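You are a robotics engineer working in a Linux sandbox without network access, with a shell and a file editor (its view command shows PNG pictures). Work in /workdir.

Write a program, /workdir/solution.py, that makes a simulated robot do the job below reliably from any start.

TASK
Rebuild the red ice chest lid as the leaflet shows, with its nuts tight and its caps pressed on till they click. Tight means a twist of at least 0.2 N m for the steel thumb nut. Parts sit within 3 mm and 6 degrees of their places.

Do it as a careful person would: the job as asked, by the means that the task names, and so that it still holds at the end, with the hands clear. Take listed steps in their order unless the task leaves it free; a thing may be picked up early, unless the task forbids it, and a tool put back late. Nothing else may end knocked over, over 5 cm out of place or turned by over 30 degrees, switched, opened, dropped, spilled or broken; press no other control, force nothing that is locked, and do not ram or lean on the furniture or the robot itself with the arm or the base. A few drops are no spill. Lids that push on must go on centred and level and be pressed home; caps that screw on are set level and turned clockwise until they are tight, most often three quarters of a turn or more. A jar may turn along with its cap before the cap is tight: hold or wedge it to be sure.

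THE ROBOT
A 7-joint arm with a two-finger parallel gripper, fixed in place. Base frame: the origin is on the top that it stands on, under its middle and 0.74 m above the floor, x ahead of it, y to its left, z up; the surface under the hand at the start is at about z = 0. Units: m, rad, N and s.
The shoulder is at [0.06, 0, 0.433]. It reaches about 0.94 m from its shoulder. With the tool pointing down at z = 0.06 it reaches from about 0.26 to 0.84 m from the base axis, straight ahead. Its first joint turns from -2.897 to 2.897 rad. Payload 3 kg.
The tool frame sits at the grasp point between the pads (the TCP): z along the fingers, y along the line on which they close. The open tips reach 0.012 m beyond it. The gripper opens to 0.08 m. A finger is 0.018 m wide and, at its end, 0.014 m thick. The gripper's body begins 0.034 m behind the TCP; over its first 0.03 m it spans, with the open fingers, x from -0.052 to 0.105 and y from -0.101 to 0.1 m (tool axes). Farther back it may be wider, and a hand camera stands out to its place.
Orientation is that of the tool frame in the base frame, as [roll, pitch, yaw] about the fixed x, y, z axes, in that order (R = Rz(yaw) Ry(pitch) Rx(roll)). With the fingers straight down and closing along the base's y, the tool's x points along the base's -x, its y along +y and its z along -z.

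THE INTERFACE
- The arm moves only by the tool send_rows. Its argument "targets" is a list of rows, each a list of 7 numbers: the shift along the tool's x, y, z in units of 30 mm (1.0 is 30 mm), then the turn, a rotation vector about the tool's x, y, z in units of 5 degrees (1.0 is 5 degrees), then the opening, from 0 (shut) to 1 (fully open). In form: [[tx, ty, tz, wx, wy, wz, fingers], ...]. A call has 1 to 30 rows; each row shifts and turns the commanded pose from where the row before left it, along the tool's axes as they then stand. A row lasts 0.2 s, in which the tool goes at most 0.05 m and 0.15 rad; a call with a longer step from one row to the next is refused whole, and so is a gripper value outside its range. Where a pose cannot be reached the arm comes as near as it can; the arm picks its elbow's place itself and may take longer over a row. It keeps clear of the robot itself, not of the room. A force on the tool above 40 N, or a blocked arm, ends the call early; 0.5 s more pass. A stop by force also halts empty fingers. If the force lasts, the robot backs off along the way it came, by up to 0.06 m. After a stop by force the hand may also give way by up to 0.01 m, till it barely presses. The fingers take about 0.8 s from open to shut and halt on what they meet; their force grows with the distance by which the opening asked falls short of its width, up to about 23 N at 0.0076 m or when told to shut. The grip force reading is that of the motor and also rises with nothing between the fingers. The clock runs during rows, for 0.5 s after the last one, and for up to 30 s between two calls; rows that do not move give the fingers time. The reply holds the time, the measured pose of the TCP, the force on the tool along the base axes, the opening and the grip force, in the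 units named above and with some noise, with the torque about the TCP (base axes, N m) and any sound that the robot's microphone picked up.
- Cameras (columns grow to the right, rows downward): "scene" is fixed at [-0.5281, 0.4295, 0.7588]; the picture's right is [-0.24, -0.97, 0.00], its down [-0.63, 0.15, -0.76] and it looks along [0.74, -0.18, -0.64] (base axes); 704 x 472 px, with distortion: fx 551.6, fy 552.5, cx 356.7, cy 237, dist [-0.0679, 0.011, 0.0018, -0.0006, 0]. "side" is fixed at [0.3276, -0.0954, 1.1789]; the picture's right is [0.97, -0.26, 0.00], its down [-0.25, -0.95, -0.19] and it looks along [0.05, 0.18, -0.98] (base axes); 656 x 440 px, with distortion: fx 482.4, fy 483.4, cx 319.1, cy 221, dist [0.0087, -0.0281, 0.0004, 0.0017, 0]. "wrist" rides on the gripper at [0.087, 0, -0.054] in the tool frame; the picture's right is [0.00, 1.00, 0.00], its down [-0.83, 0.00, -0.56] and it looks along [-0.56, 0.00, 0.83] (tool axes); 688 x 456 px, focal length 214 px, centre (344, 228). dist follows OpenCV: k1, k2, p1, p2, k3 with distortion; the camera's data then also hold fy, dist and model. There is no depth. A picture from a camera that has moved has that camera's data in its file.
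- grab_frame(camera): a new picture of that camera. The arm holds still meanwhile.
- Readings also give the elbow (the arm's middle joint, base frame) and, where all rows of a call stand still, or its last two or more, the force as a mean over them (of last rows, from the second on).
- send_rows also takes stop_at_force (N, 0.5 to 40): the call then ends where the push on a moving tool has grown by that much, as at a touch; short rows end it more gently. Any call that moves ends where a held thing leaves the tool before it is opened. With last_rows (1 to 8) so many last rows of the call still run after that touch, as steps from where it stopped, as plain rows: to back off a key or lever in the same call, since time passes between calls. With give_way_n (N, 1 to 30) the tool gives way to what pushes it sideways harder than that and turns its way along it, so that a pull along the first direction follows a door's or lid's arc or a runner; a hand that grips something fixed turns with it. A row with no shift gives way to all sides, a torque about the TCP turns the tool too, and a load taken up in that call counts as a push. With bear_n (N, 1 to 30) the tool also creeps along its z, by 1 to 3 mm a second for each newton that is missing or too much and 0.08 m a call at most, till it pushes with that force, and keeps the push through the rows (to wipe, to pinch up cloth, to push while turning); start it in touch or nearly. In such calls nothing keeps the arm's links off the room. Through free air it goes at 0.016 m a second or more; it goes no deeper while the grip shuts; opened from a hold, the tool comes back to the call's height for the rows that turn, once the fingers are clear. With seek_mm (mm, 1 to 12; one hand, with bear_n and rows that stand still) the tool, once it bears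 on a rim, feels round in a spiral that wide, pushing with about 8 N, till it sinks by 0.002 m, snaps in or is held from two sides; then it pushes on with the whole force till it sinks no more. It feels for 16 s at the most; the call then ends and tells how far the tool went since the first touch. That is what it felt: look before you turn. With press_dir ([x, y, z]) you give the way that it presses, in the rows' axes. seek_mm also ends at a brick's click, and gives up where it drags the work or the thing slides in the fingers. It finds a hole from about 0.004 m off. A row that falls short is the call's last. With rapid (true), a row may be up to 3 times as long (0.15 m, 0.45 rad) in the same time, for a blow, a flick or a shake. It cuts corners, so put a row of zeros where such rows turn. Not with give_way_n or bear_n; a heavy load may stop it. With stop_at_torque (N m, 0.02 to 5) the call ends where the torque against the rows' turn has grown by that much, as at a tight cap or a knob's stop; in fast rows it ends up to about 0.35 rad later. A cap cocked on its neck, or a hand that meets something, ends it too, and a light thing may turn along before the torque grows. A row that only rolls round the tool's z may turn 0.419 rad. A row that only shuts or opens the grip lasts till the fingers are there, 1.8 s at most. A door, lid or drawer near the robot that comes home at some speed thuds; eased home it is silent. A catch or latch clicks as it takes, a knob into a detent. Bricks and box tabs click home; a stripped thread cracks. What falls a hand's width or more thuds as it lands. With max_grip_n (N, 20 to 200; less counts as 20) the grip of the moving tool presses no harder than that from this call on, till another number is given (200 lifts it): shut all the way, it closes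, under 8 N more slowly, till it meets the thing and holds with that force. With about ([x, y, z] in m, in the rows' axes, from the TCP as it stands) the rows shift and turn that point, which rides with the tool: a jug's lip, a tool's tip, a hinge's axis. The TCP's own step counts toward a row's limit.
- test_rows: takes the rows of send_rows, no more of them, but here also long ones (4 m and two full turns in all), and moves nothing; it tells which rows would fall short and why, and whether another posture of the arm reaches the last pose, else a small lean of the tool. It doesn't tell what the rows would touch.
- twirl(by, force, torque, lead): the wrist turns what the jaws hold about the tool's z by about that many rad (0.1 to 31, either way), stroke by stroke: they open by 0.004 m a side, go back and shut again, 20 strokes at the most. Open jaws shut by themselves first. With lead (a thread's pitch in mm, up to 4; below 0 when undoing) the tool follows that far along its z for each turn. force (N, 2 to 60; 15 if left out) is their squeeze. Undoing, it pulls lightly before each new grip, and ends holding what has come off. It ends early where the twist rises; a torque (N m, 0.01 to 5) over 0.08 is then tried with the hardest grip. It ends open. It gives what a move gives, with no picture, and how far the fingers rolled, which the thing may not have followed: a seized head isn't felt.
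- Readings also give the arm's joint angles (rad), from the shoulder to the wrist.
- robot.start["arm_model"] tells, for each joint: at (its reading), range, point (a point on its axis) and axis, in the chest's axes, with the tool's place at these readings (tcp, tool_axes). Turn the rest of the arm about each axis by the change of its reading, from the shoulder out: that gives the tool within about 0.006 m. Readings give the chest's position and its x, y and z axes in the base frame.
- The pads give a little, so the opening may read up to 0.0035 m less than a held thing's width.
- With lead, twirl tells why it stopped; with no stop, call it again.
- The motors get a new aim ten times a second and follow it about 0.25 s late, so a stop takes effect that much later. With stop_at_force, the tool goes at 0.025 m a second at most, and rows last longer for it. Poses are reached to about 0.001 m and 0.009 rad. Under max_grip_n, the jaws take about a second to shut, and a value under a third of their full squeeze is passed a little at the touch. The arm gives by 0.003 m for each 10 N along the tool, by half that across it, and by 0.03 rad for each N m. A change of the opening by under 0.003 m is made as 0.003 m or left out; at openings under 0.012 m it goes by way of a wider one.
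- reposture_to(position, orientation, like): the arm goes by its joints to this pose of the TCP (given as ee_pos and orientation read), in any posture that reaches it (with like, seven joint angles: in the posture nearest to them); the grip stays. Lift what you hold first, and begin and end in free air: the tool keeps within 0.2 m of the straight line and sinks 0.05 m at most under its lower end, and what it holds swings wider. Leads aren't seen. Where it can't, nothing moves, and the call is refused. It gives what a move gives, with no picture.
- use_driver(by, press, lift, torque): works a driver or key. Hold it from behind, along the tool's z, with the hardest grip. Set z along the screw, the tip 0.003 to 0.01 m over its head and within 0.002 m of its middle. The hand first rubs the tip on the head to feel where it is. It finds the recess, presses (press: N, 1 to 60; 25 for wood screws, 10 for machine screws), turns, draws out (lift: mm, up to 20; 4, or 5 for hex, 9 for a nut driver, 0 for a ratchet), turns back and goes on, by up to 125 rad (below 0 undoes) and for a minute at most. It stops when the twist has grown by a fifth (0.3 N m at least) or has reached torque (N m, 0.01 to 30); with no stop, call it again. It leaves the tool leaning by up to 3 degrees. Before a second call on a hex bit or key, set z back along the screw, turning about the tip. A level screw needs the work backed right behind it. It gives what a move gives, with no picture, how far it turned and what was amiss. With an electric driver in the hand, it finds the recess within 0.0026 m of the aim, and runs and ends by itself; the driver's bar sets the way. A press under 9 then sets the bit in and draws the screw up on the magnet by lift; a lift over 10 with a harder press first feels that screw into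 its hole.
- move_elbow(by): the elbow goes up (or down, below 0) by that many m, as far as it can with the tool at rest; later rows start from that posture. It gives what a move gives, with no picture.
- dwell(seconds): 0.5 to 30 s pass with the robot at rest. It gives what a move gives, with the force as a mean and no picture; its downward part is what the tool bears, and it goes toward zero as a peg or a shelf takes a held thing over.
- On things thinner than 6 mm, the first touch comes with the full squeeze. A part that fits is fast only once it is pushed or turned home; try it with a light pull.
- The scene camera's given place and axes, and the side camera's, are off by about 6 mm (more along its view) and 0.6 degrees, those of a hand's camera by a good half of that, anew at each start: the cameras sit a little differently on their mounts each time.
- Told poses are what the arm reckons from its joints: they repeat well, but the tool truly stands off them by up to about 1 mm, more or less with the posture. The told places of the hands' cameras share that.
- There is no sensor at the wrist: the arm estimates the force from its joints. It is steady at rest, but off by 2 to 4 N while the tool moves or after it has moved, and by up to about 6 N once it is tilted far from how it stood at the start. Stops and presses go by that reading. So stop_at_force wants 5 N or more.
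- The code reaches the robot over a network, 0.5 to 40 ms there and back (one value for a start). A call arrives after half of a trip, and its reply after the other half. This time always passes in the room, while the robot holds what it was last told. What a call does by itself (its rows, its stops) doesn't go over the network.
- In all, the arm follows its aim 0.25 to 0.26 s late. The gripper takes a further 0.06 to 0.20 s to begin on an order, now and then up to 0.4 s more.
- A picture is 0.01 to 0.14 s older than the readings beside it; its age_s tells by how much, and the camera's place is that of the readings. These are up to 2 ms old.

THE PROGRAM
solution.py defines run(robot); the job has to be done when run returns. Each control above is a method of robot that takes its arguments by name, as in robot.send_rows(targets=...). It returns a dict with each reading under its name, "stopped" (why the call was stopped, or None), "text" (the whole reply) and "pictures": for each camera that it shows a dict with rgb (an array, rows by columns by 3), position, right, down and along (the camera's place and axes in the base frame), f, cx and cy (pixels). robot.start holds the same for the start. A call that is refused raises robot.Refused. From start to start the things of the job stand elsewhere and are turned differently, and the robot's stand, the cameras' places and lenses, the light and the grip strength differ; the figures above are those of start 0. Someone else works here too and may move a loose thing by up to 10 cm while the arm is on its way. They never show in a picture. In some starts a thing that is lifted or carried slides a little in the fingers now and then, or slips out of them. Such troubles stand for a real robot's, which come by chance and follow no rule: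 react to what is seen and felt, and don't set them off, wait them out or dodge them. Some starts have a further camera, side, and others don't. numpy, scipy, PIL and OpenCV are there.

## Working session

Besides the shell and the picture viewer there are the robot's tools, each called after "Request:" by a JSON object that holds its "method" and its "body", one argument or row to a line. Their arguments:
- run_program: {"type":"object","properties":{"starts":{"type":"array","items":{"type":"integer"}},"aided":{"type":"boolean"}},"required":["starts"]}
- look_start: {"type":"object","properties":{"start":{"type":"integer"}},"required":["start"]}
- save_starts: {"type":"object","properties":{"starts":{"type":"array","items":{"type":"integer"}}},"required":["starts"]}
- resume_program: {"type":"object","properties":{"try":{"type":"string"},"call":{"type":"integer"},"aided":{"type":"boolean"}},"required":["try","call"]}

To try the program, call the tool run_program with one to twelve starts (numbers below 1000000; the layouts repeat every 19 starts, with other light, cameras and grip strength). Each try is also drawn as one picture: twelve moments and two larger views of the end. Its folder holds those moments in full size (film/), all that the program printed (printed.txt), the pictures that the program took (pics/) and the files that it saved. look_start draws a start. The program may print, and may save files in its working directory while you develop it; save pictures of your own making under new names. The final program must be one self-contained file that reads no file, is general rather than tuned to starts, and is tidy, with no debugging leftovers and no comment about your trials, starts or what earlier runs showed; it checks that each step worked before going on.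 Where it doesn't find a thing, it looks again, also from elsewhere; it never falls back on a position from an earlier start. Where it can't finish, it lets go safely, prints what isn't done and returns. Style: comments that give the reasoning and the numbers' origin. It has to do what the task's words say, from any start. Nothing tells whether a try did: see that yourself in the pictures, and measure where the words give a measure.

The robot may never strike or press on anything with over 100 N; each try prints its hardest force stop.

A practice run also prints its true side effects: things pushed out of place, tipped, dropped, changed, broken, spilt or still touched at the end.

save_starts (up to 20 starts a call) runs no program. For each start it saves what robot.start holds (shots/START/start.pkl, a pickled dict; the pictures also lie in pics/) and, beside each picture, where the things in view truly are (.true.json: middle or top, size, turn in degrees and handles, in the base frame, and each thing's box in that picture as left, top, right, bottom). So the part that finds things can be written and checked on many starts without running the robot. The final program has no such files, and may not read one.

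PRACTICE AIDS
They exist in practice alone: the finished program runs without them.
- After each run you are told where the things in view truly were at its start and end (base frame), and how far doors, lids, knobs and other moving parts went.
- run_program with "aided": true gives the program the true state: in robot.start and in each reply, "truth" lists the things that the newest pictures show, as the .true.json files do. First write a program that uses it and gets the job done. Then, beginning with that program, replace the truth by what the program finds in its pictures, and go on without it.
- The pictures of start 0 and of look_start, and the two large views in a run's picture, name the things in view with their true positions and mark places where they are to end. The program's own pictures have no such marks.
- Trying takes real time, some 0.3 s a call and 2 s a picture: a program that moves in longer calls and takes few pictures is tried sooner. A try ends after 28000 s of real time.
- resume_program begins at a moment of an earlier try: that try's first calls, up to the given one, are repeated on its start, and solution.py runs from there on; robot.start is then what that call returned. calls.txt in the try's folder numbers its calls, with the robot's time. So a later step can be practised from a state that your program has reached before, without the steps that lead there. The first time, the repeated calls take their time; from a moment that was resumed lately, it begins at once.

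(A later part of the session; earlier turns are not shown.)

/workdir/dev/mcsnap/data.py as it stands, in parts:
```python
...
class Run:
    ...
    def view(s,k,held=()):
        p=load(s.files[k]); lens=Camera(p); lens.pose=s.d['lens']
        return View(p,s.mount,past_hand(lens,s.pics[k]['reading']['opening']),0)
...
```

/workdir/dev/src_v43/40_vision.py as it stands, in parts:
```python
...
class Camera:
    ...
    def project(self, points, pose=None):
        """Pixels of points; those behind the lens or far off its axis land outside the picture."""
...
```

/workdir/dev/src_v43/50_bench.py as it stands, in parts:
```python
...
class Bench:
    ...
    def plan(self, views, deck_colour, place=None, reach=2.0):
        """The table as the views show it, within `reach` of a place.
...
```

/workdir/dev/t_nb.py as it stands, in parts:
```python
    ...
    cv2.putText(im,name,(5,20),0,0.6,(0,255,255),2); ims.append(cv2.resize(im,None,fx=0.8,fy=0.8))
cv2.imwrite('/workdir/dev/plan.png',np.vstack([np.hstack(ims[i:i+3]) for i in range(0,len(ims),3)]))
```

```bash
cd /workdir/dev; A=$(for s in 1 2; do for n in 0 2 4 6 8 10 12 14 16 18; do echo -n "$n:$((s*100+n)) "; done; done); export OMP_NUM_THREADS=1; nohup nice -n 19 python3 t_dry.py $A > mc/a.txt 2>&1 &
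cd /workdir/dev; cat > t_crop.py <<'EOF'
"""t_crop.py run x y z half k k ... : enlarged crops round a point"""
from data import *
R=Run(sys.argv[1]); p=np.array(sys.argv[2:5],float); half=float(sys.argv[5]); ims=[]
for k in map(int,sys.argv[6:]):
    v=R.view(k); c=v.project(p[None])[0]; h=half*v.focal[0]/np.linalg.norm(v.eye-p); s=200/h
    im=cv2.warpAffine(v.rgb,np.array([[s,0,200-s*c[0]],[0,s,200-s*c[1]]]),(400,400),flags=cv2.INTER_CUBIC)
    im=(255*(im.clip(0,255)/255)**0.7).astype(np.uint8)[...,::-1].copy(); cv2.putText(im,str(k),(5,20),0,0.6,(0,255,255),2); ims.append(im)
while len(ims)%4: ims.append(ims[0]*0)
cv2.imwrite('/workdir/dev/plan.png',np.vstack([np.hstack(ims[i:i+4]) for i in range(0,len(ims),4)]))
EOF
grep -n "grab_frame" ../runs/027_start141/log.txt | sed -n 37,40p; python3 t_crop.py 027_start141 0.365 -0.19 0.006 0.045 41 42 43 52 ; cp plan.png p1.png; python3 t_crop.py 027_start141 0.35 -0.2 0.006 0.06 37 38 40 53; cp plan.png p2.png;  python3 t_crop.py 027_start141 0.524 -0.037 0.03 0.045 54 55 56 58; python3 -c "
import cv2,numpy as np
cv2.imwrite('plan.png',np.vstack([cv2.imread(f) for f in ('p1.png','p2.png','plan.png')]))"
```

```text
231:161 grab_frame pic 36
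238:164 grab_frame pic 37
242:167 grab_frame pic 38
252:175 grab_frame pic 39
```

View /workdir/dev/plan.png

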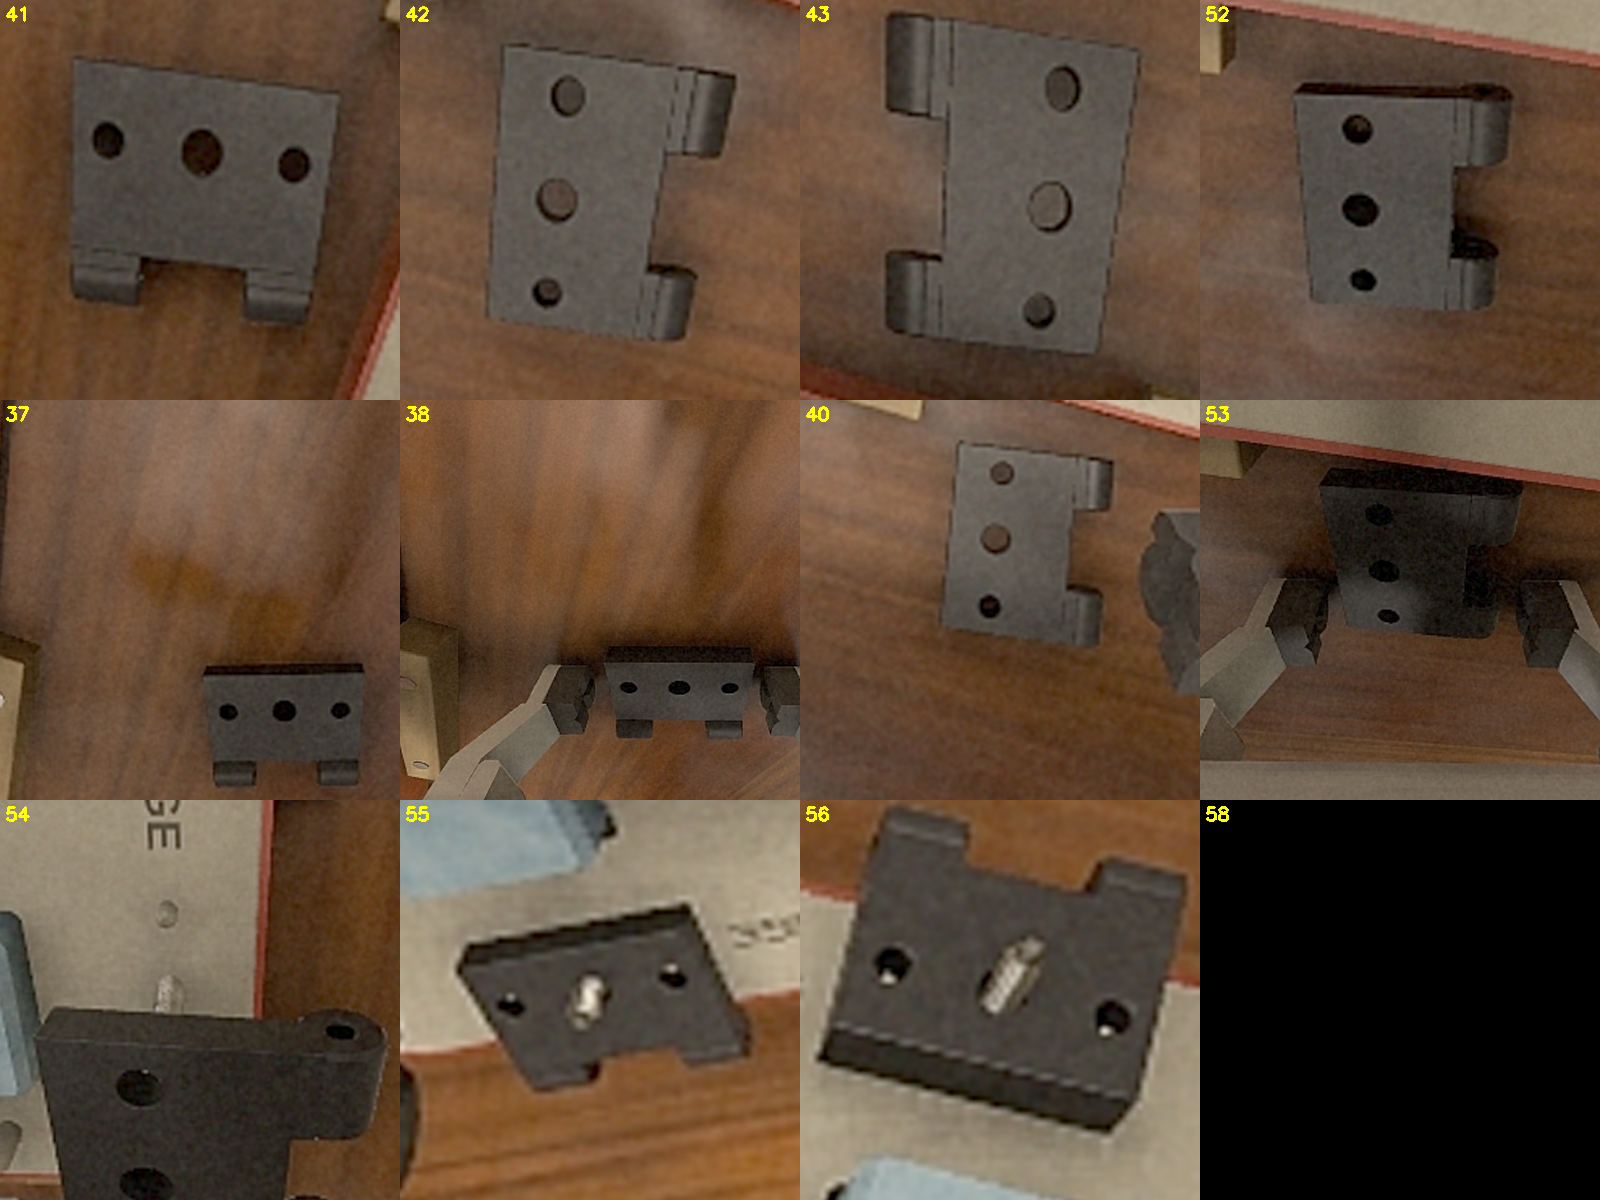

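```bash
cd /workdir/dev; L=../runs/027_start133/log.txt; pics(){ sed -n "1,$1p" $L | grep "grab_frame pic" | tail -3 | awk '{printf "%s ",$NF}'; }; for l in 623 840 673 793 1260 515 577; do echo $l $(pics $l); done; sed -n 583,600p $L | cut -c1-230
python3 t_crop.py 027_start133 0.49 0.352 0.012 0.04 $(pics 623) $(pics 840 | cut -d' ' -f1); cp plan.png p1.png; python3 t_crop.py 027_start133 0.069 0.225 0.026 0.04 $(pics 673); cp plan.png p2.png; python3 t_crop.py 027_start133 0.807 -0.126 0.008 0.04 $(pics 1260); cp plan.png p3.png;  python3 t_crop.py 027_start133 0.438 0.264 0.008 0.04 $(pics 515) $(pics 577| cut -d' ' -f1); python3 -c "
import cv2,numpy as np
cv2.imwrite('plan.png',np.vstack([cv2.imread(f) for f in ('p1.png','p2.png','p3.png','plan.png')]))"
```

```text
623 119 120 121
840 190 191 192
673 133 134 135
793 172 173 174
1260 263 264 265
515 89 90 91
577 107 108 109
# follow 0.91 190 [0.19 0.31] -0.03476505787843014
# pick nut at [229.66   2.89  17.81] cost 16.9 price 2.6 lean 43 rough awry
440 t865 send_rows [0.0, 0.0, 0.0, 0.0, 0.0, 0.0, 38.0, 1] -> [0.2075, 0.4017, 0.1178] F [2.38, -0.54, -1.82] T [-0.18, 0.24, -0.3] op 0.0384 0.2 
441 t867 reposture_to [0.484, 0.289, 0.072] -> [0.4844, 0.2886, 0.0718] F [2.3, 1.2, -0.7] T [-0.33, 0.28, -0.25] op 0.0384 0.1 q [0.54, 0.94, 0.04, 1.6, 0.02, 1.35, 0.04] 
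442 grab_frame pic 112
# inspect [('nut', 0.85, 99)] [-0.46 -0.48  0.  ]
443 t868 send_rows [0.5, -0.2, 40.4, -0.0, -0.0, 0.0, 38.0, 2] -> [0.4597, 0.2749, 0.0428] F [2.5, 0.7, 0.0] T [-0.12, 0.4, -0.3] op 0.0384 0.0 
444 t870 send_rows [0.0, 0.0, 35.0, -0.0, -0.0, 0.0, 38.0, 2] 6 -> [0.439, 0.2633, 0.017] F [3.3, 0.3, -0.4] T [0.01, 0.4, -0.29] op 0.0384 0.0 
445 t871 send_rows [0.0, 0.0, 0.0, 0.0, 0.0, 0.0, 0.0, 1] 200 -> [0.4391, 0.2634, 0.0171] F [3.19, 0.52, 0.02] T [-0.01, 0.34, -0.28] op 0.0236 33.8 
446 t873 send_rows [10.2, 0.4, -11.0, -0.0, -0.0, 0.0, 0.0, 4] 9 -> [0.4382, 0.2639, 0.0319] F [1.2, 1.4, -0.7] T [-0.17, 0.34, -0.12] op 0.0236 33.4 
447 t874 send_rows [34.1, 1.2, -36.6, -0.0, -0.0, 0.0, 0.0, 3] -> [0.4385, 0.2639, 0.0827] F [1.9, 1.5, -1.3] T [-0.24, 0.31, -0.19] op 0.0236 33.9 
448 t881 send_rows [3.0, -9.3, 6.7, 8.2, 1.6, -171.6, 0.0, 30] -> [0.4473, 0.2609, 0.0686] F [1.5, 0.1, -2.8] T [0.04, 0.44, -0.15] op 0.0236 33.3 
449 t882 send_rows [0.7, 0.4, 0.2, -0.2, 0.8, -11.5, 0.0, 2] -> [0.4476, 0.2608, 0.0681] F [0.6, 1.1, -1.7] T [-0.11, 0.21, -0.22] op 0.0236 33.9 
450 t883 reposture_to [0.448, 0.261, 0.068] -> [0.4487, 0.2609, 0.0675] F [2.1, 0.6, -0.2] T [-0.06, 0.2, -0.16] op 0.0236 34.1 q [0.26, 0.77, 0.32, 2.0, -0.3, 0.96, -2.94] 
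451 t884 reposture_to [0.448, 0.261, 0.068] -> [0.4447, 0.2593, 0.0639] F [1.2, 0.8, -0.2] T [-0.28, 0.15, 0.01] op 0.0 24.0 q [0.47, 0.74, 0.12, 2.01, -0.11, 0.93, -3.08] <<stopped: the held thing left the tool; the commanded pos
##  the arm was stopped on its way: the held thing left the tool; the commanded pose is now the measured one; trying again
452 t885 send_rows [0.0, 0.0, 0.0, 0.0, 0.0, 0.0, 0.0, 1] 200 -> [0.4448, 0.2588, 0.0638] F [1.1, 0.73, -0.14] T [-0.28, 0.11, 0.02] op 0.0 24.2 
453 t887 send_rows [0.0, 0.0, 0.0, 0.0, 0.0, 0.0, 80.0, 1] -> [0.4447, 0.2589, 0.0637] F [1.11, 0.76, -0.12] T [-0.31, 0.12, 0.01] op 0.08 0.1 
```

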